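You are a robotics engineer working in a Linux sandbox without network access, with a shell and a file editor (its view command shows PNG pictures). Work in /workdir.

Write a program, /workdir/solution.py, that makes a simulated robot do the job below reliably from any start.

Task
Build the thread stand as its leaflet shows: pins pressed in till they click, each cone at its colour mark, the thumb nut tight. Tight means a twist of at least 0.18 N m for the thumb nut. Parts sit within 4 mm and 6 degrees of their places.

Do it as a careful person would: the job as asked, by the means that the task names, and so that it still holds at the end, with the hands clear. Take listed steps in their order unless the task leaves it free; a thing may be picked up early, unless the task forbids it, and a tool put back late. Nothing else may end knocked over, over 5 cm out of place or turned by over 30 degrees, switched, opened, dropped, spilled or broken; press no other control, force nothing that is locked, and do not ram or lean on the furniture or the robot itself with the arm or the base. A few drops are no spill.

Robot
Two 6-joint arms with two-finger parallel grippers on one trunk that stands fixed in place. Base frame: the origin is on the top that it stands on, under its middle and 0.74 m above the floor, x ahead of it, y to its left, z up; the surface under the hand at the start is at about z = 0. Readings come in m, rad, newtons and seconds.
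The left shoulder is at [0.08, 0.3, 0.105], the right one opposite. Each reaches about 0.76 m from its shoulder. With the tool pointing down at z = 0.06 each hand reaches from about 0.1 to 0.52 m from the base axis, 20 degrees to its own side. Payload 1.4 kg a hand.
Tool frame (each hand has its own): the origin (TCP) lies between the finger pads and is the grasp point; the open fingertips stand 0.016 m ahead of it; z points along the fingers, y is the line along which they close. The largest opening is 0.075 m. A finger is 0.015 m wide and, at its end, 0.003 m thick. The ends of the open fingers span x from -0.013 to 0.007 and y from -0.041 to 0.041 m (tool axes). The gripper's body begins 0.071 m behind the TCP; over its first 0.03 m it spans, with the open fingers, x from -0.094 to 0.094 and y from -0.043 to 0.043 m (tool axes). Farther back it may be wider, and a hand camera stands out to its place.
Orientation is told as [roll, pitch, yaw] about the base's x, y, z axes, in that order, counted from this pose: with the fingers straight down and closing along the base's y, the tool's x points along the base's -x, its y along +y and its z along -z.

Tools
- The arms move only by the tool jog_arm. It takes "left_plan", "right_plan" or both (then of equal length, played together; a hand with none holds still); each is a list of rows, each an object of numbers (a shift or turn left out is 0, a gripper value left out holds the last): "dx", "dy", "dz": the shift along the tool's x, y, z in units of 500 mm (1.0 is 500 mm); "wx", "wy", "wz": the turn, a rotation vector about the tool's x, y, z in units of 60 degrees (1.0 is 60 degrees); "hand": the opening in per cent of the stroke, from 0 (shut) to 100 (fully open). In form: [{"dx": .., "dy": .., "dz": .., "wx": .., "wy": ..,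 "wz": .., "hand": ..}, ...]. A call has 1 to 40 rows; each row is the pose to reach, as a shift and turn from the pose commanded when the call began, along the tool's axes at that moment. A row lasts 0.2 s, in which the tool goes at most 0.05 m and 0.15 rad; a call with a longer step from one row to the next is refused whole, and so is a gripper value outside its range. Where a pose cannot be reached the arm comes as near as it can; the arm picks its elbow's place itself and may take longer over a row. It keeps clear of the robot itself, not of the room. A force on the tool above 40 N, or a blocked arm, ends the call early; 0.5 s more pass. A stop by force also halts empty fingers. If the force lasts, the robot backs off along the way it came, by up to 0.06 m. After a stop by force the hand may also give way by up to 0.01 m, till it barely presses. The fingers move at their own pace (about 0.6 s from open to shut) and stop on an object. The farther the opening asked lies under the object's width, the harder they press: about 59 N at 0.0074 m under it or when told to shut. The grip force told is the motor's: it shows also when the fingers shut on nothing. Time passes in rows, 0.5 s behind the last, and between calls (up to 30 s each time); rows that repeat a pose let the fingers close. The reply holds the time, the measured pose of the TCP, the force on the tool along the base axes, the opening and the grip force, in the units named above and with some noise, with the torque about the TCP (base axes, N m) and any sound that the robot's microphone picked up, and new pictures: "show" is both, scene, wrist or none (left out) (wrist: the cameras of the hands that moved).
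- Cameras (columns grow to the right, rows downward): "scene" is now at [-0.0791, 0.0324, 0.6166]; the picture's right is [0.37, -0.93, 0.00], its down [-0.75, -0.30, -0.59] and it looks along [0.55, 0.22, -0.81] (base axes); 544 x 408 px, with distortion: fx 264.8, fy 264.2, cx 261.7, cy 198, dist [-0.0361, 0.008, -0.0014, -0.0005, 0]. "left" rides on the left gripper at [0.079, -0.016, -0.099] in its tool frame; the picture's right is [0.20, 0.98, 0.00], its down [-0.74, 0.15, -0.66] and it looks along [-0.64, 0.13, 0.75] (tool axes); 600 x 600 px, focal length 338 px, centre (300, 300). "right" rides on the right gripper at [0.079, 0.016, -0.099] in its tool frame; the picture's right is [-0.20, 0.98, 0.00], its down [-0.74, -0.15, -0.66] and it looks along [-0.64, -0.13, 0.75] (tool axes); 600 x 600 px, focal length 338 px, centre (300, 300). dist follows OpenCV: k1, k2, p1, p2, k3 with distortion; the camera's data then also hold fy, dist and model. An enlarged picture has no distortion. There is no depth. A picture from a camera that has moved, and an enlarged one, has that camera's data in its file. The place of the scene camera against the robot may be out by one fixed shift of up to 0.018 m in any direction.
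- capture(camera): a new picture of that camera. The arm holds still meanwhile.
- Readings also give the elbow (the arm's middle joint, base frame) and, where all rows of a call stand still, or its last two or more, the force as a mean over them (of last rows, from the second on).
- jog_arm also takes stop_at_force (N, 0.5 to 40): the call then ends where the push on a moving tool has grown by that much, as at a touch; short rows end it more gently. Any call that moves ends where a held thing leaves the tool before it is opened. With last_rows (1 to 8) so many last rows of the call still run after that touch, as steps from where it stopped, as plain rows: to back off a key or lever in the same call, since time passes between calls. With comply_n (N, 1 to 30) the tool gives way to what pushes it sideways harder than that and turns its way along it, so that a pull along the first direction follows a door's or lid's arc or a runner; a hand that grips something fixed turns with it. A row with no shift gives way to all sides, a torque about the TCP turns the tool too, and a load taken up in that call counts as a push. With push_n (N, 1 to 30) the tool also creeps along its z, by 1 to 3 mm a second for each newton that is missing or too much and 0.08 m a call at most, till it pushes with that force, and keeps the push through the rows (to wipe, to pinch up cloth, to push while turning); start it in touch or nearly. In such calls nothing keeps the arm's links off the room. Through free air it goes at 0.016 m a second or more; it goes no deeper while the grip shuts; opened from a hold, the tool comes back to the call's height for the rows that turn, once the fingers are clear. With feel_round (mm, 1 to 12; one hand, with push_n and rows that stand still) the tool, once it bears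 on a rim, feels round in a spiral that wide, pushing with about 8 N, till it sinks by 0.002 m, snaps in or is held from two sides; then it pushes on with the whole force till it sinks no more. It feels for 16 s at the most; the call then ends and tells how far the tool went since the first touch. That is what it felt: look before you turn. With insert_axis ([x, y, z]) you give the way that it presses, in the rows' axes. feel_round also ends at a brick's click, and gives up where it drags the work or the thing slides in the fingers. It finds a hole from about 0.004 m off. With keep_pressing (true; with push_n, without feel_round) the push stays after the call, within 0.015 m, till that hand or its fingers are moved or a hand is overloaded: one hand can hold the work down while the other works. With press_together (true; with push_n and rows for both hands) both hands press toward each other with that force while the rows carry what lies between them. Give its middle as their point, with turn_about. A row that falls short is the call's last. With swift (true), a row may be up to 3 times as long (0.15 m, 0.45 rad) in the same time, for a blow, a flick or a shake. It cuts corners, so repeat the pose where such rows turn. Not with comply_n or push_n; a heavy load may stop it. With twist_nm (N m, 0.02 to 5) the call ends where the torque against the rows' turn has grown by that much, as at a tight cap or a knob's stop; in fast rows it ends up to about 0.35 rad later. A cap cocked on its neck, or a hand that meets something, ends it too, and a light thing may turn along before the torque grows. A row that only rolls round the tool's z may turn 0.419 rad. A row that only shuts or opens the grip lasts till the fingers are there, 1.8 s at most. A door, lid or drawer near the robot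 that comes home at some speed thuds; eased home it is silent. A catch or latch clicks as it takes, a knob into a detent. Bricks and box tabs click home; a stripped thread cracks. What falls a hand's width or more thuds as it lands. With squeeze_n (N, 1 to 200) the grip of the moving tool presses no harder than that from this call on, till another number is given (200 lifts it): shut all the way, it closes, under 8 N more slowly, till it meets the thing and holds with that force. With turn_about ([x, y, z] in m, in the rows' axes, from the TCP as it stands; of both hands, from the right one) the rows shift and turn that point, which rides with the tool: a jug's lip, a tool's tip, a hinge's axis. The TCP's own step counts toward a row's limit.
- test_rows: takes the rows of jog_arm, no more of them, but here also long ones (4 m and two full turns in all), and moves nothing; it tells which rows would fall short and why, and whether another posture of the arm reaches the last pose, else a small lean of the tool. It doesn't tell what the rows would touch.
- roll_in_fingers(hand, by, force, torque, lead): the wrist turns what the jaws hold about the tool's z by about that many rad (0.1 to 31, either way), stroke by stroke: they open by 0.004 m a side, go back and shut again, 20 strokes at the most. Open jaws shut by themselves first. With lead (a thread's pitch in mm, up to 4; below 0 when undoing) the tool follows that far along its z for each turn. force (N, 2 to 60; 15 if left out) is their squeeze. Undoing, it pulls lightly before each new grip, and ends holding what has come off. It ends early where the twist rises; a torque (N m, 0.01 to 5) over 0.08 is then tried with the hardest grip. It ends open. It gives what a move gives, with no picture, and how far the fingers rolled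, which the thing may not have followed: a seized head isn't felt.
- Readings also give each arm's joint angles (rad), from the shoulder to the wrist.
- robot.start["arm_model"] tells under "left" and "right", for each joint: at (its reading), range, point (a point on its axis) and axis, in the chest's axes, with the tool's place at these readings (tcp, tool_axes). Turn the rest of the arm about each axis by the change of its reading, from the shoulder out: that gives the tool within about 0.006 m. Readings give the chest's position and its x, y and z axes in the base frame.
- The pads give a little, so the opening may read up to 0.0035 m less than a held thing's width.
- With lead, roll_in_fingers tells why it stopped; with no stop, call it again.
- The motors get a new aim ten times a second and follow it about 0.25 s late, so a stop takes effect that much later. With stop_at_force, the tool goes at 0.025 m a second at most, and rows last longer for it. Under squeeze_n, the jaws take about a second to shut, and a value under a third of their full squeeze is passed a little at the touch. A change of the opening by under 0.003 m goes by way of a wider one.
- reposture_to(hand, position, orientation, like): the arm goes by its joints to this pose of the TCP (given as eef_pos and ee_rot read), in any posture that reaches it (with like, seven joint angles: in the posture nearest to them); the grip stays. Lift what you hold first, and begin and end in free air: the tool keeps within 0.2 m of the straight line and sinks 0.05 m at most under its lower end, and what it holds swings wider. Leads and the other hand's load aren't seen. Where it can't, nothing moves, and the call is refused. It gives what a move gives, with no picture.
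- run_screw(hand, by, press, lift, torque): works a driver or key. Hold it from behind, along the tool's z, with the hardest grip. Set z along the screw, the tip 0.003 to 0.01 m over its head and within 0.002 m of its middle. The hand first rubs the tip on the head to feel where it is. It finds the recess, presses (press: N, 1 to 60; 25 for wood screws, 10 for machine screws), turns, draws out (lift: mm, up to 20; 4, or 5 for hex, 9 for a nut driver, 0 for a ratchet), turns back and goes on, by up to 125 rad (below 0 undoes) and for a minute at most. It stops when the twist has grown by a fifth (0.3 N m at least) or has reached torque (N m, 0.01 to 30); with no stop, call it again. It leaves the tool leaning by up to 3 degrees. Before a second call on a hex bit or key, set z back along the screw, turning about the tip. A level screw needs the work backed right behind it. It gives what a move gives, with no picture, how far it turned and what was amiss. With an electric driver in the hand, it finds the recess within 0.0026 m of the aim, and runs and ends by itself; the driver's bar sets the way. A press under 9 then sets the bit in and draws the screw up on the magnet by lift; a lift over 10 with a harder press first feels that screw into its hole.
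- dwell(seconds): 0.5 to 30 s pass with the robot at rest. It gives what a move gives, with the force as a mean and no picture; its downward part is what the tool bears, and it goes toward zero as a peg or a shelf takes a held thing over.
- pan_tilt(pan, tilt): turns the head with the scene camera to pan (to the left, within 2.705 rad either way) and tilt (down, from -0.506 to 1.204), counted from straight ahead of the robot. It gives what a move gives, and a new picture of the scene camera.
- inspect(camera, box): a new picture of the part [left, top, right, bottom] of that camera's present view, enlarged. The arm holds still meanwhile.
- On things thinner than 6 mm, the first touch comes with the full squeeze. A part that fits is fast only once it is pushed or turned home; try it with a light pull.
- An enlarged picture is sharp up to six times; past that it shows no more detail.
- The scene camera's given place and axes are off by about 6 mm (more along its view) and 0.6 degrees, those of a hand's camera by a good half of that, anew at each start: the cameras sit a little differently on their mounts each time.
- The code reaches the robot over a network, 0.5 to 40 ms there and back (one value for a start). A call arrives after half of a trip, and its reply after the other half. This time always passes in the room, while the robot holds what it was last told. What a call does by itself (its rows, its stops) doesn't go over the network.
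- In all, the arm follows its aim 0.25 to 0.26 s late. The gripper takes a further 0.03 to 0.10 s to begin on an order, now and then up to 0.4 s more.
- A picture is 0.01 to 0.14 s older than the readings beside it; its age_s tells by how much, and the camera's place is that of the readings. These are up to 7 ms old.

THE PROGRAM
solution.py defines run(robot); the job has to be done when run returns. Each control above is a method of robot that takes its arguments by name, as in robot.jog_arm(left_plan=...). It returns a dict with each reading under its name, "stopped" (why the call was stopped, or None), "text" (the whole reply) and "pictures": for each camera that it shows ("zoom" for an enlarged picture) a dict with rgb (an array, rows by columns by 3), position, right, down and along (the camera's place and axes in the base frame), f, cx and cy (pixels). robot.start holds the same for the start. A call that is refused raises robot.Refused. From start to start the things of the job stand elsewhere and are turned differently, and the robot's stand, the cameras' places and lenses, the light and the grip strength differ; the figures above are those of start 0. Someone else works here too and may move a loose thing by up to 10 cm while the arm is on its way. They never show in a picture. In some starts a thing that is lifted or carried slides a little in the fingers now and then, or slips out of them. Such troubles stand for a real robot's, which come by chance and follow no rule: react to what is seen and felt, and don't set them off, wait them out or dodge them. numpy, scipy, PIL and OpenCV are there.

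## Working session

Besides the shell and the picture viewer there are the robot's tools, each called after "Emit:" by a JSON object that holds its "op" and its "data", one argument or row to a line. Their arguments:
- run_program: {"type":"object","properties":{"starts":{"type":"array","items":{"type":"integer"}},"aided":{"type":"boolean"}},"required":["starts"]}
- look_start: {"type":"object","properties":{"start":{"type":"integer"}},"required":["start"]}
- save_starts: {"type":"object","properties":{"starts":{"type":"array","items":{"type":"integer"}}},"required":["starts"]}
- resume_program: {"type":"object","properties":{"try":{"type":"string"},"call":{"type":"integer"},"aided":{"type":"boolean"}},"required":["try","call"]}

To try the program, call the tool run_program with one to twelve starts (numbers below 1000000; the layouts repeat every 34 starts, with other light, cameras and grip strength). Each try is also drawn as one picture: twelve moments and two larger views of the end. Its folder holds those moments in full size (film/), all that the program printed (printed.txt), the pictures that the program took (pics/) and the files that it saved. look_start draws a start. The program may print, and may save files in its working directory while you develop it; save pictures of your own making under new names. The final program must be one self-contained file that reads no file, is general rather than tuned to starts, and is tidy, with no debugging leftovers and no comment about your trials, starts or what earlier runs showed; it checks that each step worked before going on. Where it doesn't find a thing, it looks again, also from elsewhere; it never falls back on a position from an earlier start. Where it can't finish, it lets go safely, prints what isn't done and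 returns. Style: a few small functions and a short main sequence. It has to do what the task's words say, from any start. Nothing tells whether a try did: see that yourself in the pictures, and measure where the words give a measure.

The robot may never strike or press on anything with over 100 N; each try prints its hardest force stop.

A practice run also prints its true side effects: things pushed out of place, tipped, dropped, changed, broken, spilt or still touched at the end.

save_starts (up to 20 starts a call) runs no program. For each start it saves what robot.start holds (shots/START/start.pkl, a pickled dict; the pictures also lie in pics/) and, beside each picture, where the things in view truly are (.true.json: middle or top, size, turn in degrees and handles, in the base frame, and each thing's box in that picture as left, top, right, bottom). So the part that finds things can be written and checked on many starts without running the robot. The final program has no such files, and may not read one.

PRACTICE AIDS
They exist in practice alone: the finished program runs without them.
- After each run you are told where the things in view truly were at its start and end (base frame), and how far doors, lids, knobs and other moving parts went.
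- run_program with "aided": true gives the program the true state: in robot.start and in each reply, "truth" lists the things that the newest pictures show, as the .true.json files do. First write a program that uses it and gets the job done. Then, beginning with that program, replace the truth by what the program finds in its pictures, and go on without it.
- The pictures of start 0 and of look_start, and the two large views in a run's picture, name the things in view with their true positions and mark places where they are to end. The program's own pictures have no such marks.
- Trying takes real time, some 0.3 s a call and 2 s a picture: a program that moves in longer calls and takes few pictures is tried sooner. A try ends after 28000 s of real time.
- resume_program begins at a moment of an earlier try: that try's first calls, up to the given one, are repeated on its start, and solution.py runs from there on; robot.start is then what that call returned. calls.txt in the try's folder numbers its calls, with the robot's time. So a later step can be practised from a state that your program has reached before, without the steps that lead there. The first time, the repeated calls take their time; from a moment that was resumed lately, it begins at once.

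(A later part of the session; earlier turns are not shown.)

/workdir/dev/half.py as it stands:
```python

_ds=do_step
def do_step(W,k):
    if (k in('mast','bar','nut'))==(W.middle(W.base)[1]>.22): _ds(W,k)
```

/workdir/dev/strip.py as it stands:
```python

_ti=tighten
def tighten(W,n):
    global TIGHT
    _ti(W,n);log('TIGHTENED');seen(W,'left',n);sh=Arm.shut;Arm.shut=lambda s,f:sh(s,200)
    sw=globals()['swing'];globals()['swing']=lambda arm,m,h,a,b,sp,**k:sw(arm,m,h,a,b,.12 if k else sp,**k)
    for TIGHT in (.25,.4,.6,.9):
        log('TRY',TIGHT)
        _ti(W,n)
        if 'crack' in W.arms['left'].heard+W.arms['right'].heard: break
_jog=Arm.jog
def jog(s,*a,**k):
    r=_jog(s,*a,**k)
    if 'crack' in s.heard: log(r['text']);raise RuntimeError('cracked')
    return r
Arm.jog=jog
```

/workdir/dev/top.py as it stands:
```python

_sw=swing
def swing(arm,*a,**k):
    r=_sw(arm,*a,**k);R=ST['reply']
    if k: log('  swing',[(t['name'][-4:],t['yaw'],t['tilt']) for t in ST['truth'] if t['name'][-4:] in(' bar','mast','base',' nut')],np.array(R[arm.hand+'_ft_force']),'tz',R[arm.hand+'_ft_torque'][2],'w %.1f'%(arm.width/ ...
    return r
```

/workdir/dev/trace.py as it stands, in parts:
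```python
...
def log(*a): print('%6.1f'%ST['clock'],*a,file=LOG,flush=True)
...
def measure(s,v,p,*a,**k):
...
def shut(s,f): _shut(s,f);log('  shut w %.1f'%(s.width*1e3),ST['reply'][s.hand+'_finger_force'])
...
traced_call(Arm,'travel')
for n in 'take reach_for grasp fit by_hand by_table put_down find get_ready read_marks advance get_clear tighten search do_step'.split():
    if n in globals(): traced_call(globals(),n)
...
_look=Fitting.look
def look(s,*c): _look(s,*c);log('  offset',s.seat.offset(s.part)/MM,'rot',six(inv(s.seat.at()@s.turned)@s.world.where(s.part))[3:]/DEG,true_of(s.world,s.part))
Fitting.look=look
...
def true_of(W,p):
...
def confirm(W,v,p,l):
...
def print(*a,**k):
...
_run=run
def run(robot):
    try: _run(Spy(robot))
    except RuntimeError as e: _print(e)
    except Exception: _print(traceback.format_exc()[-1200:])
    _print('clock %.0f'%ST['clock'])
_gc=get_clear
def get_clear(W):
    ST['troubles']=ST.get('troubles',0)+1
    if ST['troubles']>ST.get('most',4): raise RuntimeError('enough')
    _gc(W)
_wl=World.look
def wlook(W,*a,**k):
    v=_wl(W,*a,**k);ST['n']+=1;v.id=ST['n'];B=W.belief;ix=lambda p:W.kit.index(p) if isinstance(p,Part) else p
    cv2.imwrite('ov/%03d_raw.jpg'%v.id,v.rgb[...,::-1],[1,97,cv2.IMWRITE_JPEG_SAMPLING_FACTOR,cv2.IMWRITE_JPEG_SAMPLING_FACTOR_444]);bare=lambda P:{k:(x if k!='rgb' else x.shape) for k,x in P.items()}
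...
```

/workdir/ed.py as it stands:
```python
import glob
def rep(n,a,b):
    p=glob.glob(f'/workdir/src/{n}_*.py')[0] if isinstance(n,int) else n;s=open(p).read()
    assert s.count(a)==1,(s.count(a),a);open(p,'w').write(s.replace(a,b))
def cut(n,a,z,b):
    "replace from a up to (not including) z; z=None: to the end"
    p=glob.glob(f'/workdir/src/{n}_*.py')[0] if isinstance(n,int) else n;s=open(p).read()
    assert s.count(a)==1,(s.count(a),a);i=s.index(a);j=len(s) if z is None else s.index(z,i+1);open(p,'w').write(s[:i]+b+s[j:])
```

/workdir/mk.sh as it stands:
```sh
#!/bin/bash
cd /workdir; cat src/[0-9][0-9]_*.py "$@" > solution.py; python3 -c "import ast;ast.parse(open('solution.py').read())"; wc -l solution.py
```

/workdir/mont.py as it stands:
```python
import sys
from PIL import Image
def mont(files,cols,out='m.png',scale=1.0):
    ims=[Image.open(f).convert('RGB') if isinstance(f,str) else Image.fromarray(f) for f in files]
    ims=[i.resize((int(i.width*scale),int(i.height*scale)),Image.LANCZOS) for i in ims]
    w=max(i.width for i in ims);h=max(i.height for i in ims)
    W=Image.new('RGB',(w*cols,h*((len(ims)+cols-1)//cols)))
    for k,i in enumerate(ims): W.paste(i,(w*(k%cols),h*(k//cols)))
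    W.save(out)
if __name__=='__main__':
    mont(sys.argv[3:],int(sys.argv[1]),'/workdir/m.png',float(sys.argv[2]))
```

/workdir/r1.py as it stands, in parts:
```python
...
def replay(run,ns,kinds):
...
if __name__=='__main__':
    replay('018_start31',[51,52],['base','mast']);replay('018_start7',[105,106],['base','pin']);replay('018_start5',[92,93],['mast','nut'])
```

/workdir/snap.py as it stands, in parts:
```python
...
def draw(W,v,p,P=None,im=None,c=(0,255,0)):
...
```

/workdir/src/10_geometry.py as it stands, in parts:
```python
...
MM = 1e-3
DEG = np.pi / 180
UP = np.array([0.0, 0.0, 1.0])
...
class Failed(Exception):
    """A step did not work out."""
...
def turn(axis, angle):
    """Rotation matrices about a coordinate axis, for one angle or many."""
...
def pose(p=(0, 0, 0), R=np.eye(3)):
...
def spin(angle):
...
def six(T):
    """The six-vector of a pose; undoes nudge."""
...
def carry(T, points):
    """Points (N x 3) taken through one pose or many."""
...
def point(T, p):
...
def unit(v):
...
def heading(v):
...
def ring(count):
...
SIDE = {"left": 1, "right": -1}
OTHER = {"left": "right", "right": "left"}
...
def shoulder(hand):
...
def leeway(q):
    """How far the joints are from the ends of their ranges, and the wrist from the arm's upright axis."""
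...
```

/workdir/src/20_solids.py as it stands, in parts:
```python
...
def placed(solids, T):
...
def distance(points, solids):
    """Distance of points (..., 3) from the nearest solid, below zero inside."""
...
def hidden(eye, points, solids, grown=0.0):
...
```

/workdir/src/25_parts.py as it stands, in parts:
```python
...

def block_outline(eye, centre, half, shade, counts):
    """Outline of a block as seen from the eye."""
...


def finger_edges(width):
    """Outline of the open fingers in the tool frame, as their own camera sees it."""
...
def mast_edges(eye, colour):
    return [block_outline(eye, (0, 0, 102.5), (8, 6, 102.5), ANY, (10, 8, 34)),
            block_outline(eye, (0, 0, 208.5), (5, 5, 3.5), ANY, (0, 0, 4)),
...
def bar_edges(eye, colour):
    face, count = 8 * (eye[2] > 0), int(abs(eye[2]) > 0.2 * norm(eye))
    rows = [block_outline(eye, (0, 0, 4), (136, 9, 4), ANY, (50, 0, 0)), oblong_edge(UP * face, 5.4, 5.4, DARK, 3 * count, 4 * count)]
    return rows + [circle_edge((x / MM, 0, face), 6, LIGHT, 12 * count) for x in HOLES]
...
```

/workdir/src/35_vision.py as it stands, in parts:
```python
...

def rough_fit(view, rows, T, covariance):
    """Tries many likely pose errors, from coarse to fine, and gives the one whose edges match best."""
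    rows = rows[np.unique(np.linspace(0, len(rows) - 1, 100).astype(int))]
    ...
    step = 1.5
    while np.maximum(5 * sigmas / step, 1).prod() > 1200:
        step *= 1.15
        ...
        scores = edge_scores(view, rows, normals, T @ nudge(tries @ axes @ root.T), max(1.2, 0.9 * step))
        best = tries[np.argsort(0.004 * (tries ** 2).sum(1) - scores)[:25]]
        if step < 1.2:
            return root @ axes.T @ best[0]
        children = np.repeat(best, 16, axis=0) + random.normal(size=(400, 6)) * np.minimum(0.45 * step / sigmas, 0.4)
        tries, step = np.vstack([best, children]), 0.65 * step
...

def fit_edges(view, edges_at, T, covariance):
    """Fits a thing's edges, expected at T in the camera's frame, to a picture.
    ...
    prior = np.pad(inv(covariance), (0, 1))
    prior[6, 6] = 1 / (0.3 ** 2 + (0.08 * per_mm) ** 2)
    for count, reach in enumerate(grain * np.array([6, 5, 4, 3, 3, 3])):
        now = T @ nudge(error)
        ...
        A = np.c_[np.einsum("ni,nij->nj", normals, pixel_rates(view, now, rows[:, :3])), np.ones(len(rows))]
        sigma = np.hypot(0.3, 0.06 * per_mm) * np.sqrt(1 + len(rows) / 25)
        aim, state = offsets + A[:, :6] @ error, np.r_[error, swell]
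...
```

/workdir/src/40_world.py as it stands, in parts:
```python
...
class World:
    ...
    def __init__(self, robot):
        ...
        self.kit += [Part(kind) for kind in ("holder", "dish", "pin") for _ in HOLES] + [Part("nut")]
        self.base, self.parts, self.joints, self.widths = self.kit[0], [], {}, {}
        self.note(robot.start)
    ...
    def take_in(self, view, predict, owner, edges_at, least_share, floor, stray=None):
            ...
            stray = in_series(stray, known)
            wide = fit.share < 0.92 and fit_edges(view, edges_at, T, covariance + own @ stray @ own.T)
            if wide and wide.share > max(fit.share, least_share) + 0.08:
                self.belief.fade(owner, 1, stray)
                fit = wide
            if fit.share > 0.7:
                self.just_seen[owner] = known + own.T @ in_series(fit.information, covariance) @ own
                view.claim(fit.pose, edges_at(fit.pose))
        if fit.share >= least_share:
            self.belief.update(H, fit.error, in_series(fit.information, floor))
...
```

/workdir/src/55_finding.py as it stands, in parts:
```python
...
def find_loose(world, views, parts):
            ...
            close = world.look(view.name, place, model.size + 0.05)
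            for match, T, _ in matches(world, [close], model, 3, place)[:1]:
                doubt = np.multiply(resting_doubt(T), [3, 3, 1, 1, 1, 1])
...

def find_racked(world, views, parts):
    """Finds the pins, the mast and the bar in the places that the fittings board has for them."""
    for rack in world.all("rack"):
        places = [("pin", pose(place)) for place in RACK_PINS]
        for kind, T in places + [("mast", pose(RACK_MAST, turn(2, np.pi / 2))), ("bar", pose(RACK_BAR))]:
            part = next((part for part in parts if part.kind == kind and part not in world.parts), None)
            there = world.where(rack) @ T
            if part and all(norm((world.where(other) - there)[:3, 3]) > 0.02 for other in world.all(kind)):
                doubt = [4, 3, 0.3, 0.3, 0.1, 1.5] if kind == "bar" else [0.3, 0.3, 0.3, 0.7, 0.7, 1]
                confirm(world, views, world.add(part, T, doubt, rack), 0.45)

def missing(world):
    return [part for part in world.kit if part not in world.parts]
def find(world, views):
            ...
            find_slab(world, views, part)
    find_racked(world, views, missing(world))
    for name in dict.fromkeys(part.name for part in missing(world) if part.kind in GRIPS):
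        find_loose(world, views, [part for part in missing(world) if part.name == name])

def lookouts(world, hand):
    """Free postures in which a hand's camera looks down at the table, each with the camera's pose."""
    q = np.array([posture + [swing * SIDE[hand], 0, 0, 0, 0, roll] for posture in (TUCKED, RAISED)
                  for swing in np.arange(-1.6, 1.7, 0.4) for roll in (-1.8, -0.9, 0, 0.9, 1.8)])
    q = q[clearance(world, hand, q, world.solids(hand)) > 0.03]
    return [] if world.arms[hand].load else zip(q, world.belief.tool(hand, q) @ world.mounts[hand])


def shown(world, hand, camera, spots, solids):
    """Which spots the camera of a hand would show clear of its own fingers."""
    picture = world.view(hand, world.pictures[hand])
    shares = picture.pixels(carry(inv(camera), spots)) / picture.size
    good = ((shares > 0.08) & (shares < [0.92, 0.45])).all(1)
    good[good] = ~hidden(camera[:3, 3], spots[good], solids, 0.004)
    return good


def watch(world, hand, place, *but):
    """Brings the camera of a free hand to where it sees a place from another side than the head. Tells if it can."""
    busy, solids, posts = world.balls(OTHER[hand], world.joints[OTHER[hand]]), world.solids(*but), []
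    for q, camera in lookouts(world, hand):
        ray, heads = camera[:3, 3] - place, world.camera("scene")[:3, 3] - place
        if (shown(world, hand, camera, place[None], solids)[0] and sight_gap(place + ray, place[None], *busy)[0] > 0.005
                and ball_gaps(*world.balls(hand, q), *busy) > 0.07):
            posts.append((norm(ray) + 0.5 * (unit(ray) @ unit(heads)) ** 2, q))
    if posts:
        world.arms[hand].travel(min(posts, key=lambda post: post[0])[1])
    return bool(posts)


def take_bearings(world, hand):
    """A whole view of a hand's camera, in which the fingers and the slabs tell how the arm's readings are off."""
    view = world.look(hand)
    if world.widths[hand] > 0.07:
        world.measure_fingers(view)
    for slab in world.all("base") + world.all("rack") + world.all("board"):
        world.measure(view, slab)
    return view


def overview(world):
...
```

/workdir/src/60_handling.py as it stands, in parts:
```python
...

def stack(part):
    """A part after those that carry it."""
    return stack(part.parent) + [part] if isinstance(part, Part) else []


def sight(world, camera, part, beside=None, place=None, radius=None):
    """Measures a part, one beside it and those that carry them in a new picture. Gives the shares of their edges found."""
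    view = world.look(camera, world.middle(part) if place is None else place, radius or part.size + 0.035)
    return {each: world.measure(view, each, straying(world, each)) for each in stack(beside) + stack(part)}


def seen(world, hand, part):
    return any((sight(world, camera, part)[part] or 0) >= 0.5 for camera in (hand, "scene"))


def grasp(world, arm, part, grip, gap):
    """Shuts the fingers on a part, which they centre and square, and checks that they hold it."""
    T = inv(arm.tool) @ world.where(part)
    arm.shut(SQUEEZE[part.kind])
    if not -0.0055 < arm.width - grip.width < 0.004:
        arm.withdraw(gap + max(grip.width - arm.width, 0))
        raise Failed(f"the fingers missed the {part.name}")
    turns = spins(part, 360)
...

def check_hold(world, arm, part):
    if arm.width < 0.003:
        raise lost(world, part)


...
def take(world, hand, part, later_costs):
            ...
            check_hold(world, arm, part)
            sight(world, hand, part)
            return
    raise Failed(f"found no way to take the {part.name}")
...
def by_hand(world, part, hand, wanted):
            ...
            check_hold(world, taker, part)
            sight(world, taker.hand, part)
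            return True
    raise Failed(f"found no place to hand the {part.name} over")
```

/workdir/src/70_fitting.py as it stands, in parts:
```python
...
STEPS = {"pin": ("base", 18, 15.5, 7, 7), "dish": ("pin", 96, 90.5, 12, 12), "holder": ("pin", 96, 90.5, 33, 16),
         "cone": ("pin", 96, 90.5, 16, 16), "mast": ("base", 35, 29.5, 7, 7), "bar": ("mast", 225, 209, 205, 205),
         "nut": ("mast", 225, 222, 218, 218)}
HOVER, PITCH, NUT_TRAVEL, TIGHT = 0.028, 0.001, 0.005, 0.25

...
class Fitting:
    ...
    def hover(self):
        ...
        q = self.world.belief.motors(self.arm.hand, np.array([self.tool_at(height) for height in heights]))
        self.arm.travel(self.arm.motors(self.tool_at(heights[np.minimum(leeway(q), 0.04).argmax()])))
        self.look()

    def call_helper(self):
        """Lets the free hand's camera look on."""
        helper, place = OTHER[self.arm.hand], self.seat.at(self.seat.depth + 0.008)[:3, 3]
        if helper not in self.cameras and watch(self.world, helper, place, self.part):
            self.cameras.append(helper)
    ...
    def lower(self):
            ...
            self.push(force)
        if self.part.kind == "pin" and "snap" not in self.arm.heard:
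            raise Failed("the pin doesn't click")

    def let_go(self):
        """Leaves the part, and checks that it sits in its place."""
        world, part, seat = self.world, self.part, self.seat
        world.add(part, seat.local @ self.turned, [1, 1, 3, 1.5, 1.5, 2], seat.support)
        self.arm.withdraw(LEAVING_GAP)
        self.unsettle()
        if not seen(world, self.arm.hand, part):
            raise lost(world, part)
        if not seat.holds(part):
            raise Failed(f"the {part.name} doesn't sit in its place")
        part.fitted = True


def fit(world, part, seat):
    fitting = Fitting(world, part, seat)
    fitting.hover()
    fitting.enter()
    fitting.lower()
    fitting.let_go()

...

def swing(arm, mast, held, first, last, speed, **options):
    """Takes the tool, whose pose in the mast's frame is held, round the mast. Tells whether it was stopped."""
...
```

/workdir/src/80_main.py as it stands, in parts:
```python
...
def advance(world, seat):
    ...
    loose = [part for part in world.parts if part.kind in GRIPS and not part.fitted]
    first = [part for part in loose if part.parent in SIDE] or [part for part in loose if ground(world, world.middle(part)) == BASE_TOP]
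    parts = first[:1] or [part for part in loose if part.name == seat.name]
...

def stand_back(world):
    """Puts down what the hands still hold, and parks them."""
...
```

View /workdir/m.png

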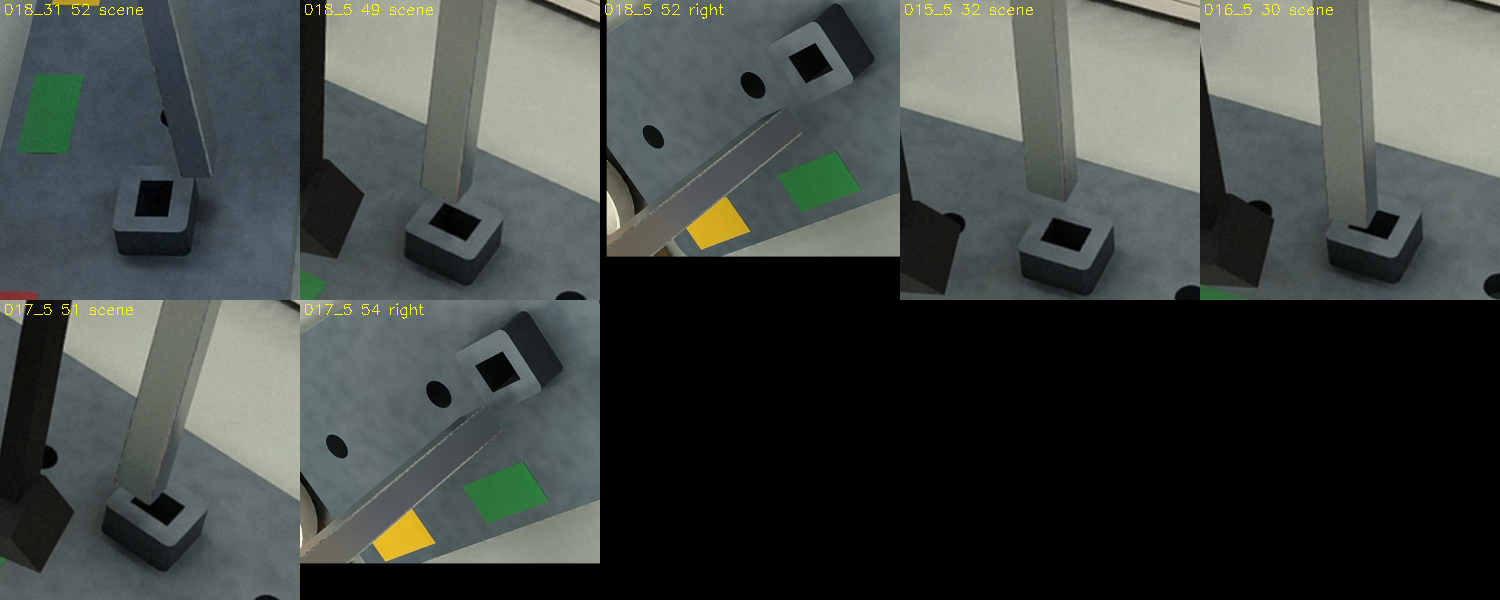

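```bash
cd /workdir; python3 - <<'E'
from ed import *
cut(25,'def block_outline','def finger_edges','''def block_outline(eye, centre, half, shade, counts, creases=False):
    """Outline of a block as seen from the eye, if asked with the creases between the faces that show."""
    rows, axes = [], np.diag(half).astype(float)
    for k in range(3):
        for a in (axes[k - 1], -axes[k - 1]):
            for b in (axes[k - 2], -axes[k - 2]):
                middle = centre + a + b
                least, most = np.sort(unit(np.array([a, b])) @ unit(eye / MM - middle))
                if least <= 0 < most or creases and least > 0.2:
                    rows.append(line_edge(middle - axes[k], middle + axes[k], -unit(a) - unit(b), shade, counts[k]))
    return np.vstack(rows)


''')
rep(25,"ANY, (10, 8, 34))","ANY, (8, 6, 34), creases=True)")
rep(25,'''    rows = [block_outline(eye, (0, 0, 4), (136, 9, 4), ANY, (50, 0, 0)), oblong''','''    rows = [block_outline(eye, (0, 0, 4), (136, 9, 4), ANY, (40, 0, 0), creases=True),
            oblong''')
cut(55,'def lookouts','def take_bearings','''def lookouts(world, hand):
    """Free postures in which a hand's camera looks down at the table, each with the camera's pose."""
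    q = np.array([posture + [swing * SIDE[hand], 0, 0, 0, 0, roll] for posture in (TUCKED, RAISED)
                  for swing in np.arange(-1.6, 1.7, 0.4) for roll in (-1.8, -0.9, 0, 0.9, 1.8)])
    q = q[clearance(world, hand, q, world.solids(hand)) > 0.03]
    return [] if world.arms[hand].load else zip(q, world.belief.tool(hand, q) @ world.mounts[hand])


def framed(world, hand, local):
    """Which points, given in the frame of a hand's camera, lie in its picture clear of the fingers."""
    picture = world.view(hand, world.pictures[hand])
    shares = picture.pixels(local) / picture.size
    return ((shares > 0.08) & (shares < [0.92, 0.45])).all(-1)


def shown(world, hand, camera, spots, solids):
    """Which spots the camera of a hand would show from a pose."""
    good = framed(world, hand, carry(inv(camera), spots))
    good[good] = ~hidden(camera[:3, 3], spots[good], solids, 0.004)
    return good


def watch(world, hand, place, *but):
    """Brings the camera of a free hand to where it sees a place from a new side. Tells whether it can."""
    aimed = heading(place - shoulder(hand))
    q = np.random.default_rng(0).uniform([aimed - 0.9, -0.9, 0.7, -0.3, -0.8, -1.7], [aimed + 0.9, 0.9, 2.6, 1.4, 0.8, 1.7], (6000, 6))
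    cameras = world.belief.tool(hand, q) @ world.mounts[hand]
    spots, rays = place + 0.012 * np.vstack([ring(4) / 2, UP]), cameras[:, :3, 3] - place
    former = unit(np.array([world.camera(name)[:3, 3] for name in ("scene", OTHER[hand])]) - place)
    costs = abs(norm(rays, axis=1) - 0.2) + (unit(rays) @ former.T) ** 2 @ [0.3, 0.1] + q[:, 4:] ** 2 @ [0.1, 0.03]
    likely = (leeway(q) > 0.1) & framed(world, hand, carry(inv(cameras), spots)).all(1)
    busy, screens, solids = world.balls(OTHER[hand], world.joints[OTHER[hand]]), world.solids(*but), world.solids(hand)
    for k in sorted(np.flatnonzero(likely), key=costs.__getitem__):
        if (shown(world, hand, cameras[k], spots, screens).all() and sight_gap(place + rays[k], spots, *busy).min() > 0
                and min(ball_gaps(*world.balls(hand, q[k]), *busy) / 2, clearance(world, hand, q[k:k + 1], solids)[0]) > 0.04):
            with suppress(Failed):
                world.arms[hand].travel(q[k])
                return True
            break
    return False


''')
cut(60,'def stack(part)','def grasp','''def stack(part):
    """A part after those that carry it."""
    return stack(part.parent) + [part] if isinstance(part, Part) else []


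def sight(world, camera, part, beside=None, place=None, radius=None):
    """Measures a part, one beside it and those that carry them in a new picture. Gives the shares of their edges found."""
    view = world.look(camera, world.middle(part) if place is None else place, radius or part.size + 0.035)
    parts = stack(beside) + stack(part.parent)
    parts += [bar for bar in world.all("bar") if bar.parent in parts and bar.fitted and bar is not part] + [part]
    return {each: world.measure(view, each, straying(world, each)) for each in parts}


def seen(world, hand, part):
    """Measures a part with a hand's camera and, unless that shows it well, with the head's."""
    share = sight(world, hand, part)[part] or 0
    if share < 0.65 or part.size > 0.1:
        share = max(share, sight(world, "scene", part)[part] or 0)
    return share >= 0.5


''')
rep(60,'''            check_hold(world, arm, part)
            sight(world, hand, part)
            return
''','''            check_hold(world, arm, part)
            seen(world, hand, part)
            return
''')
rep(60,'''            sight(world, hand, part)
            reach_for''','''            seen(world, hand, part)
            reach_for''')
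rep(60,"            sight(world, taker.hand, part)\n","            seen(world, taker.hand, part)\n")
rep(70,'''.argmax()])))
        self.look()
''','''.argmax()])))
        if self.part.size > 0.1:
            sight(self.world, "scene", self.part, self.seat.support)
        self.look()
''')
rep(70,"watch(self.world, helper, place, self.part)","watch(self.world, helper, place, self.part, self.seat.support)")
rep(70,'"mast": ("base", 35, 29.5, 7, 7)','"mast": ("base", 35, 28, 7, 7)')
rep(70,'"nut": ("mast", 225, 222, 218, 218)','"nut": ("mast", 225, 222.5, 219, 219)')
cut(70,'''        if self.part.kind == "pin" and "snap" not in''','def fit(world','''        if self.part.kind == "pin" and "snap" not in self.arm.heard:
            raise Failed("the pin doesn't click")
        if self.height > max(self.seat.let_go_at + 0.006, self.seat.started_at - 0.015):
            raise Failed(f"the {self.part.name} doesn't go down")

    def let_go(self):
        """Leaves the part, and checks that it sits in its place; if it doesn't seem to, from a second side too."""
        world, part, seat, hand = self.world, self.part, self.seat, self.arm.hand
        world.add(part, seat.local @ self.turned, [1, 1, 3, 1.5, 1.5, 2], seat.support)
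        self.arm.withdraw(LEAVING_GAP)
        self.unsettle()
        found = seen(world, hand, part)
        if not (found and seat.holds(part)) and watch(world, hand, world.middle(part), *world.on(seat.support)):
            found = seen(world, hand, part) or found
        if not found:
            raise lost(world, part)
        if not seat.holds(part):
            raise Failed(f"the {part.name} doesn't sit in its place")
        part.fitted = True


''')
rep(70,"*world.on(seat.support)","part, seat.support")
rep(70,"HOVER, PITCH, NUT_TRAVEL, TIGHT = 0.028, 0.001, 0.005, 0.25","HOVER, PITCH, TIGHT = 0.028, 0.001, 0.25")
cut(70,'def swing(arm',None,'''def swing(arm, axis, held, first, last, speed, **options):
    """Takes the tool, whose pose in the frame of an axis is held, round that. Tells whether it was stopped."""
    tools = axis @ spin(np.linspace(first, last, 12)) @ held
    try:
        arm.follow((arm.world.belief.motors(arm.hand, tools), speed), learn=False, **options)
    except Stopped:
        return True
    return False


def tighten(world):
    """Runs the nut down stroke by stroke with a light grip, till a slow stroke with a firm one finds it tight."""
    nut, width, stops = world.all("nut")[0], GRIPS["nut"][0].width, 0
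    sweep, tool, hand = max((way for hand in SIDE for way in ways_to_turn(world, nut, hand)), key=lambda way: way[0])
    if sweep < 20 * DEG:
        raise Failed("no hand can turn the nut")
    arm, held = use(world, hand), inv(world.where(nut)) @ tool
    world.belief.doubt(nut, [1, 1, 3, 0, 0, 0])
    if not reach_for(world, arm, nut, tool, width + TAKING_GAP):
        raise Failed("the nut has moved")
    for stroke in range(int(10 * 2 * np.pi / sweep)):
        axis = world.where(nut)
        arm.shut(25 if stops else 12)
        if abs(arm.width - width) > 0.005:
            raise Failed("the fingers missed the nut")
        stopped = swing(arm, axis, held, 0, -sweep, 0.15 if stops else 0.7, force=-2 * UP * (stroke < 4), twist_nm=TIGHT)
        angle = six(arm.tool @ inv(axis @ held))[5]
        stops = stopped * (stops + 1)
        print(stroke, angle / DEG, stops, (inv(world.where(nut.parent)) @ arm.tool @ inv(held))[:3, 3] / MM, nut.anchor[2, 3])
        if stops > 1 and angle > -20 * DEG:
            return arm.withdraw(LEAVING_GAP)
        nut.anchor[2, 3] = max(nut.anchor[2, 3] + PITCH * angle / (2 * np.pi), 0.213)
        arm.open(width + 0.02)
        swing(arm, world.where(nut), held, angle, 0, 0.9)
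    raise Failed("the nut doesn't get tight")


''')
cut(80,'def do_step','def stand_back','''def attempt(world, name, action, *details):
    """Does an action and tells whether it worked. If not, it gets the hands clear and looks for what is lost."""
    try:
        action(world, *details)
        return True
    except Failed as trouble:
        print(f"Trouble with the {name}: {trouble}.")
    get_clear(world)
    with suppress(Failed):
        search(world)
    return False


def do_step(world, kind):
    """Fills all seats of a step. A seat that gives trouble again and again waits for the others."""
    seats, troubles = seats_for(world, kind), 0
    for _ in range(9 + 4 * len(seats)):
        seats = [seat for seat in seats if not seat.filled]
        if not seats:
            return
        troubles = 0 if attempt(world, seats[0].name, advance, seats[0]) else troubles + 1
        if troubles and troubles % 3 == 0:
            seats.append(seats.pop(0))
    raise Failed(f"the {seats[0].name} could not be fitted")


def secure(world):
    """Tightens the nut, and puts it on again if it comes off meanwhile."""
    for _ in range(6):
        if attempt(world, "nut", tighten):
            return
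        do_step(world, "nut")
    raise Failed("the nut could not be tightened")


''')
cut(80,'def run(robot)',None,'''def run(robot):
    world = World(robot)
    try:
        get_ready(world)
        for kind in STEPS:
            do_step(world, kind)
        secure(world)
        print("The thread stand is built.")
    except Failed as trouble:
        undone = [f"fitting the {part.name}" for kind in STEPS for part in world.kit if part.kind == kind and not part.fitted]
        print(f"Giving up, as {trouble}. Not done: {', '.join(undone + ['tightening the nut'])}.")
    stand_back(world)
''')
rep('dev/strip.py','''def tighten(W,n):
    global TIGHT
    _ti(W,n);log('TIGHTENED');seen(W,'left',n)''','''def tighten(W):
    global TIGHT
    _ti(W);log('TIGHTENED');seen(W,'left',W.all('nut')[0])''')
rep('dev/strip.py','        _ti(W,n)','        _ti(W)')
rep('dev/trace.py',"[3:]/DEG,true_of(s.world,s.part))","[3:]/DEG,true_of(s.world,s.part if s.part.kind!='nut' else s.seat.support))")
rep('dev/trace.py',"tighten search do_step","tighten search do_step watch")
E
python3 - <<'E'
import sys;sys.path.insert(0,'/workdir')
from r1 import *
import time
replay('018_start31',[51,52],['base','mast']);replay('018_start5',[52],['base','mast']);import shutil;shutil.copy('/tmp/r52.png','/tmp/r52b.png');replay('018_start31',[52],['base','mast']);replay('018_start5',[49],['base','mast']);replay('018_start31',[47],['mast'])
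W,v=load('018_start31',52);m=W.all('mast')[0]
def tr(s,q,*a): print('go',q,W.belief.tool('left',q)[:3,3]*1e3)
Arm.travel=tr;t=time.time();print(watch(W,'left',point(W.where(W.base),(0,0,.043)),m,W.base),time.time()-t)
E
python3 mont.py 4 0.65 /tmp/r52.png /tmp/r52b.png /tmp/r49.png /tmp/r47.png
```

```text
51 right base None [ 0.8 -0.5 -0.  -0.  -0.   0.1]
51 right mast 0.87 [-0.   0.3 -0.1  1.8 -0.5  0.4]
52 scene base 0.88 [ 0.4 -0.3  0.4 -0.1  0.  -0. ]
52 scene mast 0.4 [ 0.  0. -0. -0. -0.  0.]
52 right base 0.9 [ 0.5 -4.4 -2.1 -0.3 -0.3  0.3]
52 right mast 0.98 [ 0.9 -2.7  4.8 -0.8 -0.3 -0.6]
52 scene base 0.88 [ 0.4 -0.3  0.4 -0.1  0.  -0. ]
52 scene mast 0.46 [ 0. -0.  0. -0.  0.  0.]
49 scene base 0.96 [ 0.2 -0.6  0.6 -0.  -0.   0. ]
49 scene mast 0.93 [ 1.9 -3.1 -3.5 -1.4  0.3  1.3]
47 right mast 0.63 [ 0.3 -0.8 -0.3  0.   0.  -0.4]
False 0.2693181037902832
```

View /workdir/m.png

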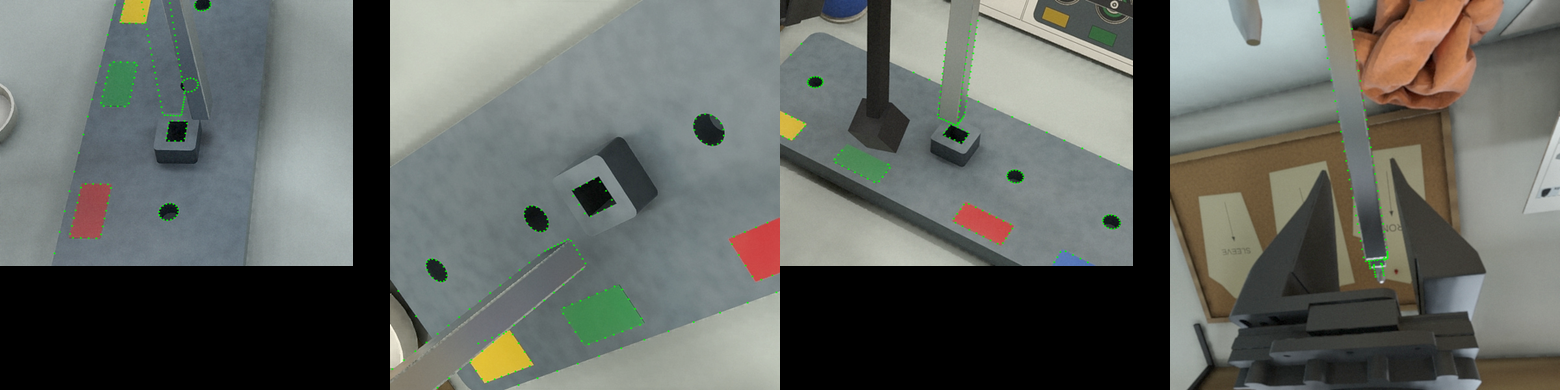

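```bash
cd /workdir; export OMP_NUM_THREADS=1 OPENBLAS_NUM_THREADS=1; python3 - <<'E'
from r1 import *
for n in (46,47,48,49,50,51,52):
    W,v=load('018_start31',n);m=W.all('mast')[0];B=W.belief
    print(n,'q',W.joints['right']/DEG,'zero',B['right','zero']/DEG,'sd',np.sqrt(np.diag(B.P))[B.slots['right','zero']]/DEG)
T,H=B.linearise(lambda:inv(B.camera(v))@W.where(m),'scene',m);C=H@B.P@H.T
print('sd',np.sqrt(np.diag(C))/MD,'tool axes in mast frame\n',inv(B.own(m))[:3,:3].T, inv(B.own(m))[:3,3]/MM)
sight_=W.in_sight(v,m)
f=fit_edges(v,lambda T:(lambda r:r[v.shows(v.pixels(carry(T,r[:,:3])))])(m.edges(inv(T)[:3,3])),T,C+spread([7,7,3,1,1,1]));print(f.share,six(inv(T)@f.pose)/MD)
cv2.imwrite('m.png',draw(W,v,m,B.camera(v)@f.pose)[...,::-1])
hand='left';place=point(W.where(W.base),(0,0,.043));world=W;but=(m,W.base)
aimed = heading(place - shoulder(hand))
q = np.random.default_rng(0).uniform([aimed - 0.9, -0.9, 0.7, -0.3, -0.8, -1.7], [aimed + 0.9, 0.9, 2.6, 1.4, 0.8, 1.7], (6000, 6))
cameras = world.belief.tool(hand, q) @ world.mounts[hand]
spots, rays = place + 0.012 * np.vstack([ring(4) / 2, UP]), cameras[:, :3, 3] - place
likely = (leeway(q) > 0.1) & framed(world, hand, carry(inv(cameras), spots)).all(1)
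busy, screens, solids = world.balls(OTHER[hand], world.joints[OTHER[hand]]), world.solids(*but), world.solids(hand)
R=np.array([(shown(world, hand, cameras[k], spots, screens).all(),sight_gap(place + rays[k], spots, *busy).min() > 0,ball_gaps(*world.balls(hand, q[k]), *busy)>.08,clearance(world, hand, q[k:k + 1], solids)[0]>.04,clearance(world, hand, q[k:k + 1], solids)[0]>.025) for k in np.flatnonzero(likely)])
print(len(R),R.sum(0))
E
grep -n "see#4[6-9]\|see#5[01]" runs/018_start31/log.txt | grep -v mast | cut -c1-110
```

```text
46 q [ 28.5  -5.2 116.1  14.6 -24.7  17.9] zero [ 0.2  0.2 -0.2 -1.8 -0.8 -1.4] sd [0.3 0.3 0.4 0.5 0.4 0.3]
47 q [ 26.6  -1.8 117.6   8.8 -23.4  16.3] zero [ 0.2  0.1 -0.4 -1.5 -0.8 -1.4] sd [0.3 0.3 0.4 0.5 0.3 0.3]
48 q [ 28.   -5.9 117.5  13.2 -24.4  17.1] zero [ 0.2  0.1 -0.3 -1.5 -0.8 -1.4] sd [0.3 0.3 0.4 0.5 0.3 0.3]
49 q [ 26.1  -2.6 119.1   4.6 -21.7  13.4] zero [ 0.2  0.1 -0.3 -1.5 -0.8 -1.4] sd [0.3 0.3 0.4 0.5 0.3 0.3]
50 q [ 24.5   0.  113.7   7.6 -20.3  12.2] zero [ 0.2  0.  -0.3 -1.4 -0.8 -1.4] sd [0.3 0.3 0.4 0.5 0.3 0.3]
51 q [ 53.   40.5  47.8  42.1  41.6 -26.1] zero [ 0.2  0.  -0.3 -1.5 -0.9 -1.4] sd [0.3 0.3 0.4 0.5 0.3 0.3]
52 q [ 53.   40.5  47.8  42.1  41.6 -26.1] zero [ 0.2  0.  -0.3 -1.5 -0.9 -1.4] sd [0.3 0.3 0.4 0.5 0.3 0.3]
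sd [2.6 3.2 4.8 1.  0.4 1.2] tool axes in mast frame
 [[-0.  -0.5 -0.9]
 [-1.   0.   0. ]
 [-0.   0.9 -0.5]] [ -0.9  -2.8 142.2]
0.49122807017543857 [-15.   -3.2  -8.3  -1.2   0.    0.6]
131 [131 126   3  19  32]
154: 127.9   see#46 right rack share 0.00 of 0 d [-0.  -0.2 -0.2 -0.   0.  -0. ]
157: 131.7   see#47 right rack share 0.00 of 0 d [-0.2  0.1 -0.1 -0.   0.   0. ]
160: 133.4   see#48 right rack share 0.00 of 0 d [-0.2  0.1 -0.1 -0.   0.   0. ]
163: 137.8   see#49 right rack share 0.00 of 0 d [-0.1  0.1 -0.  -0.   0.   0. ]
174: 148.6   see#51 right base share 0.00 of 0 d [ 0.8 -0.5 -0.  -0.  -0.   0.1]
```

```bash
cd /workdir; export OMP_NUM_THREADS=1 OPENBLAS_NUM_THREADS=1; python3 - <<'E'
from r1 import *
import re
for run in ['018_start19','018_start9','018_start7','018_start5','018_start31']:
    out=[]
    for l in open(f'runs/{run}/log.txt'):
        m=re.search(r'see#(\d+) (left|right) (base|rack) share (\S+) of (\d+) d \[(.*)\]',l)
        if m and float(m[4])>.6 and int(m[5])>40:
            d=np.array(m[6].split(),float);n=int(m[1]);S=pickle.load(open(f'runs/{run}/ov/{n:03d}.pkl','rb'));out.append((norm(d[:3]),n,m[2],m[3],d,S['joints'][m[2]]/DEG))
    print(run,len(out),np.percentile([o[0] for o in out],[50,90]),'max sway',max(abs(o[5][4]) for o in out).round())
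    for o in sorted([o for o in out if o[1]>45],key=lambda o:-o[0])[:4]: print('  ',*o[1:])
E
grep -h "FOUND mast\|FOUND base\|FOUND bar" runs/018_start31/log.txt | cut -c1-150
```

```text
018_start19 39 [1.5 3.7] max sway 13.0
   70 right base [ 2.   3.1  1.1  0.2  0.2 -0.3] [52.1 29.2 70.  47.4  6.1 -5.8]
   58 right base [ 1.9  2.8  1.3  0.1  0.1 -0.1] [57.9 33.6 67.9 34.4  2.5 -0.7]
   120 left base [-2.2  2.8  0.1  0.3  0.2  0.2] [-28.9  10.1  91.9  59.6 -12.3  27. ]
   62 right base [-1.7 -2.7  0.4 -0.2  0.1  0.3] [52.6 33.  64.2 48.1  4.5 -5.4]
018_start9 51 [1.8 4.3] max sway 36.0
   128 right base [ 5.1  1.5  1.4  0.4 -0.5 -0.2] [53.4 35.3 51.6 83.7 -3.   9.4]
   206 left base [ 3.7  2.6  0.6 -0.2 -0.2  0.4] [-63.2  -6.6  93.6  68.3  -3.9  16.2]
   99 left base [ 4.3  0.1 -0.5 -0.  -0.6  0.2] [-48.    2.4 102.5  74.3 -36.3  92.6]
   163 right base [ 2.1 -3.3  0.4 -0.4 -0.2 -0.1] [71.8 18.  77.9 85.6 -0.1 88.8]
018_start7 74 [1.1 3.1] max sway 38.0
   172 left base [-4.3 -2.3  0.  -0.3  0.2 -0.3] [-63.2  39.5  43.1  80.2 -35.7  84.7]
   253 left base [-3.7 -0.6  0.3 -0.1  0.2 -0.3] [-60.2  12.8  85.5  39.8   2.2  -2.5]
   89 right base [ 2.5 -2.1  1.2 -0.1 -0.3 -0.4] [ 78.3 -39.6 131.8  61.7 -21.5  44. ]
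   139 right base [-1.   3.3  0.2  0.1 -0.1  0.3] [35.8 12.3 90.4 49.8 -2.7  6.2]
018_start5 10 [ 3.2 15.2] max sway 11.0
   52 right base [ 0.5 -4.4 -2.1 -0.3 -0.3  0.2] [  46.    17.5   48.3   74.7    1.7 -103. ]
   63 left rack [-4.3 -1.8  0.8 -0.3  0.4 -0.6] [-45.4  21.2  89.3  60.   11.5 -45.5]
   64 left rack [ 1.5  1.5 -0.2  0.   0.   0.2] [-45.   22.6  92.7  53.4  10.6 -44.3]
   61 right base [ 0.1 -0.1 -0.2 -0.  -0.   0. ] [  46.1   17.6   47.8   75.2    1.7 -103.5]
018_start31 6 [ 3.1 29.3] max sway 19.0
   62 left base [-3.9 -2.   0.5 -0.3  0.5  0.2] [-27.3 -20.3 101.2  68.1  18.8 -28.5]
   64 left base [-1.1  0.9  0.4  0.1  0.2 -0.1] [-25.4 -20.8 106.7  61.9  18.3 -26. ]
  21.7   FOUND base [315.6 236.8  10. ] tilt 0 TRUE [321. 233.  18.] tilt 0 yaw -168.0 est-true [-5.4  3.8 -0.5]
  21.7   FOUND mast [ 472.6 -154.4  117. ] tilt 0 TRUE [ 480. -155.  117.] tilt 0 yaw -90.0 est-true [-7.4  0.6 -0.5]
  21.7   FOUND bar [361.7  32.8  28. ] tilt 0 TRUE [370.  32.  28.] tilt 0 yaw 0.0 est-true [-8.3  0.8  0. ]
 260.5   FOUND mast [387.5  31.6  34.2] tilt 86 TRUE [444. 264.  27.] tilt 90 yaw 170.0 est-true [ -57.  -232.4    7.2]
```

View /workdir/m.png

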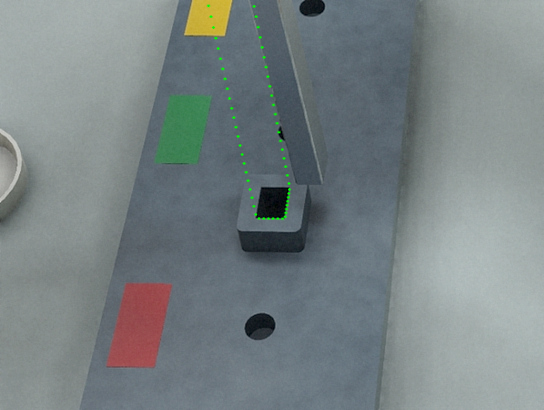

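```bash
cd /workdir; export OMP_NUM_THREADS=1 OPENBLAS_NUM_THREADS=1; python3 - <<'E'
from ed import *
rep(35,"    prior[6, 6] = 1 / (0.3 ** 2 + (0.08 * per_mm) ** 2)\n","    prior[6, 6] = 1 / (0.3 ** 2 + (1.3 * vagueness(rows).mean() * per_mm) ** 2)\n")
rep(35,"np.hypot(0.3, 0.06 * per_mm)","np.hypot(0.3, vagueness(rows) * per_mm)")
rep(35,'def fit_edges(','''def vagueness(rows):
    """By how many mm edges may be off; those without a known shade are mostly rounded and shiny."""
    return np.where(rows[:, 9:].any(1), 0.06, 0.25)


def fit_edges(''')
rep(55,'''    aimed = heading(place - shoulder(hand))
    q = np.random.default_rng(0).uniform([aimed - 0.9, -0.9, 0.7, -0.3, -0.8, -1.7], [aimed + 0.9, 0.9, 2.6, 1.4, 0.8, 1.7], (6000, 6))
''','''    q = np.random.default_rng(0).uniform([-1.4, -0.9, 0.7, -0.2, -0.9, -1.8], [1.4, 0.9, 2.6, 1.4, 0.9, 1.8], (15000, 6))
    q[:, 0] += heading(place - shoulder(hand))
''')
rep(55,"solids)[0]) > 0.04):","solids)[0]) > 0.032):")
E
python3 - <<'E'
from r1 import *
import time
replay('018_start31',[46],['mast']);replay('018_start31',[51,52],['base','mast']);replay('018_start31',[52],['base','mast'])
W,v=load('018_start31',52);m=W.all('mast')[0];B=W.belief
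W.measure(v,W.base,straying(W,W.base));T,H=B.linearise(lambda:inv(B.camera(v))@W.where(m),'scene',m);C=H@B.P@H.T
for d in ([0,0,0],[0,-5,0],[0,-10,0],[0,10,0]):
    f=fit_edges(v,lambda T:(lambda r:r[v.shows(v.pixels(carry(T,r[:,:3])))])(m.edges(inv(T)[:3,3])),T@pose(np.array(d)*MM),C);print(f.share,six(inv(T)@f.pose)/MD)
    cv2.imwrite('/tmp/q%d.png'%d[1],draw(W,v,m,B.camera(v)@f.pose)[...,::-1])
def tr(s,q,*a): print('go',q,W.belief.tool('left',q)[:3,3]*1e3)
Arm.travel=tr;t=time.time();print(watch(W,'left',point(W.where(W.base),(0,0,.043)),m,W.base),time.time()-t)
E
python3 mont.py 4 0.7 /tmp/r52.png /tmp/q0.png /tmp/q-5.png /tmp/q-10.png
```

```text
46 right mast 0.69 [-3.1 -0.1  0.5 -0.5  0.2 -0.3]
51 right base None [ 0.8 -0.5 -0.  -0.  -0.   0.1]
51 right mast 0.77 [ 0.   0.1  0.   0.2 -0.1  0. ]
52 scene base 0.91 [ 0.4 -0.3  0.4 -0.1  0.  -0. ]
52 scene mast 0.96 [  1.7 -11.   -4.3  -2.4   0.7   0.3]
52 scene base 0.88 [ 0.4 -0.3  0.4 -0.1  0.  -0. ]
52 scene mast 0.37 [ 0.  0.  0.  0. -0.  0.]
0.36619718309859156 [-3.5 -0.7 -5.2 -1.8  0.5  0.4]
0.38235294117647056 [ -1.2 -11.6  -1.8  -3.1   0.5  -1.2]
0.8088235294117647 [ -0.3 -18.7  -3.8  -3.3   0.6  -0.7]
0.4 [ 1.9  1.   0.1 -2.4  0.3 -1.6]
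go [ 0.2  0.4  1.5  1.3 -0.6  1.4] [418.5 312.2  75.7]
True 0.050399065017700195
```

View /workdir/m.png

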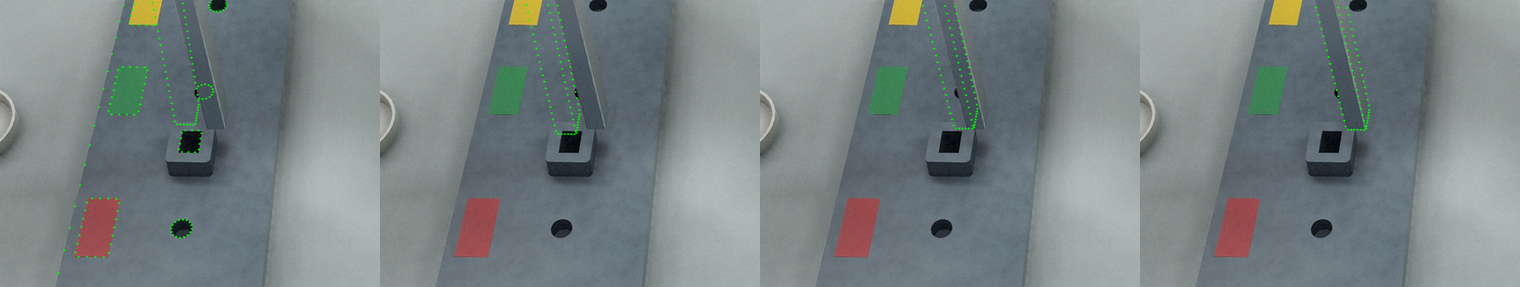

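```bash
cd /workdir; export OMP_NUM_THREADS=1 OPENBLAS_NUM_THREADS=1; python3 - <<'E'
from ed import *
rep(25,"least > 0.2","least > 0.13")
rep(35,"def rough_fit(view, rows, T, covariance):","def rough_fit(view, rows, T, covariance, effort):")
rep(35,".prod() > 1200:",".prod() > effort:")
rep(35,"def fit_edges(view, edges_at, T, covariance):","def fit_edges(view, edges_at, T, covariance, effort=1200):")
rep(35,"rough_fit(view, rows, T, covariance)\n","rough_fit(view, rows, T, covariance, effort)\n")
rep(35,"- scores)[:25]]","- scores)[:effort // 50]]")
rep(35,"size=(400, 6)","size=(16 * len(best), 6)")
rep(40,'''            wide = fit.share < 0.92 and fit_edges(view, edges_at, T, covariance + own @ stray @ own.T)
''','''            effort = 1200 if fit.share > 0.62 else 5000
            wide = fit.share < 0.92 and fit_edges(view, edges_at, T, covariance + own @ stray @ own.T, effort)
''')
rep(40,'''                view.claim(fit.pose, edges_at(fit.pose))
''','''        if fit.share > 0.7:
            view.claim(fit.pose, edges_at(fit.pose))
''')
rep(40,"self.base, self.parts, self.joints, self.widths = self.kit[0], [], {}, {}","self.base, self.parts, self.seats, self.joints, self.widths = self.kit[0], [], [], {}, {}")
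rep(55,'''            for match, T, _ in matches(world, [close]''','''            for other in world.parts:
                if distance(place, placed(other.solids, world.where(other))) < 0.03:
                    world.measure(close, other, least_share=0.7)
            for match, T, _ in matches(world, [close]''')
cut(55,'def find_racked','def missing','''def find_at(world, views, name, carrier, T, doubt, least_share):
    """Looks whether a missing part of this name sits at a place on another."""
    part, there = next((part for part in missing(world) if part.name == name), None), world.where(carrier) @ T
    if part and all(norm((world.where(other) - there)[:3, 3]) > 0.02 for other in world.all(part.kind)):
        confirm(world, views, world.add(part, T, doubt, carrier), least_share)


''')
rep(55,'''    find_racked(world, views, missing(world))
''','''    for rack in world.all("rack"):
        for kind, T in [("pin", pose(place)) for place in RACK_PINS] + [("mast", pose(RACK_MAST, turn(2, np.pi / 2)))]:
            find_at(world, views, kind, rack, T, [0.3, 0.3, 0.3, 0.7, 0.7, 1], 0.5)
        find_at(world, views, "bar", rack, pose(RACK_BAR), [4, 3, 0.3, 0.3, 0.1, 1.5], 0.5)
    for seat in world.seats:
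        find_at(world, views, seat.name, seat.support, seat.local, [1, 1, 4, 1.5, 1.5, 3], 0.65)
''')
rep(70,'''        if not (found and seat.holds(part)) and watch''','''        if part.kind == "pin":
            part.fitted = True
            return
        if not (found and seat.holds(part)) and watch''')
cut(70,'    def let_go(self)','def fit(world','''    def let_go(self):
        """Leaves the part and checks that it sits in its place, if need be from two sides. A pin's click has told that."""
        world, part, seat, hand = self.world, self.part, self.seat, self.arm.hand
        world.add(part, seat.local @ self.turned, [1, 1, 3, 1.5, 1.5, 2], seat.support)
        part.fitted = part.kind == "pin"
        self.arm.withdraw(LEAVING_GAP)
        self.unsettle()
        found = seen(world, hand, part)
        if not (part.fitted or found and seat.holds(part)):
            if not (watch(world, hand, world.middle(part), part, seat.support) and seen(world, hand, part) or found):
                raise lost(world, part)
            if not seat.holds(part):
                raise Failed(f"the {part.name} doesn't sit in its place")
        part.fitted = True


''')
rep(80,'''    first = [part for part in loose if part.parent in SIDE] or''','''    for part in loose:
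        if part.name == seat.name != "pin" and part.parent not in SIDE and seat.holds(part):
            part.fitted = True
            return
    first = [part for part in loose if part.parent in SIDE] or''')
cut(80,'''    seats, troubles = seats_for''','def secure','''    world.seats, troubles = seats_for(world, kind), 0
    for _ in range(9 + 4 * len(world.seats)):
        seats = world.seats = [seat for seat in world.seats if not seat.filled]
        if not seats:
            return
        troubles = 0 if attempt(world, seats[0].name, advance, seats[0]) else troubles + 1
        if troubles and troubles % 3 == 0:
            seats.append(seats.pop(0))
    raise Failed(f"the {world.seats[0].name} could not be fitted")


''')
rep('dev/half.py',"(k in('mast','bar','nut'))==(W.middle(W.base)[1]>.22)","k in('mast','bar','nut') or W.middle(W.base)[1]<.22")
E
grep -h "see#.* scene \(pin\|mast\|bar\) share" runs/018_*/log.txt | awk '$1<30 && $8>20 {print $4,$6}' | sort | awk '{a[$1]=a[$1]" "$2} END{for(k in a) print k,a[k]}'; ./mk.sh dev/trace.py dev/half.py dev/top.py dev/strip.py
```

```text
pin  0.94 0.94 0.94 0.95 0.95 0.95 0.95 0.96 0.96 0.96 0.96 0.96 0.96 0.96 0.96 0.96 0.96 0.97 0.97 0.97 0.97 0.97 0.97 0.97 0.97 0.97 0.97 0.97 0.98 0.98 0.98 0.99 0.99 0.99 0.99 0.99 0.99 0.99 0.99 0.99 0.99 0.99 0.99 1.00 1.00 1.00 1.00 1.00 1.00 1.00 1.00 1.00 1.00 1.00 1.00 1.00 1.00 1.00 1.00 1.00
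mast  0.76 0.82 0.82 0.85 0.89 0.90 0.93 0.94 0.97 1.00
bar  0.93 0.94 0.95 0.95 0.95 0.96 0.96 0.97 0.98 0.98 0.98 0.98 0.98 0.98 1.00 1.00 1.00 1.00
2286 solution.py
```

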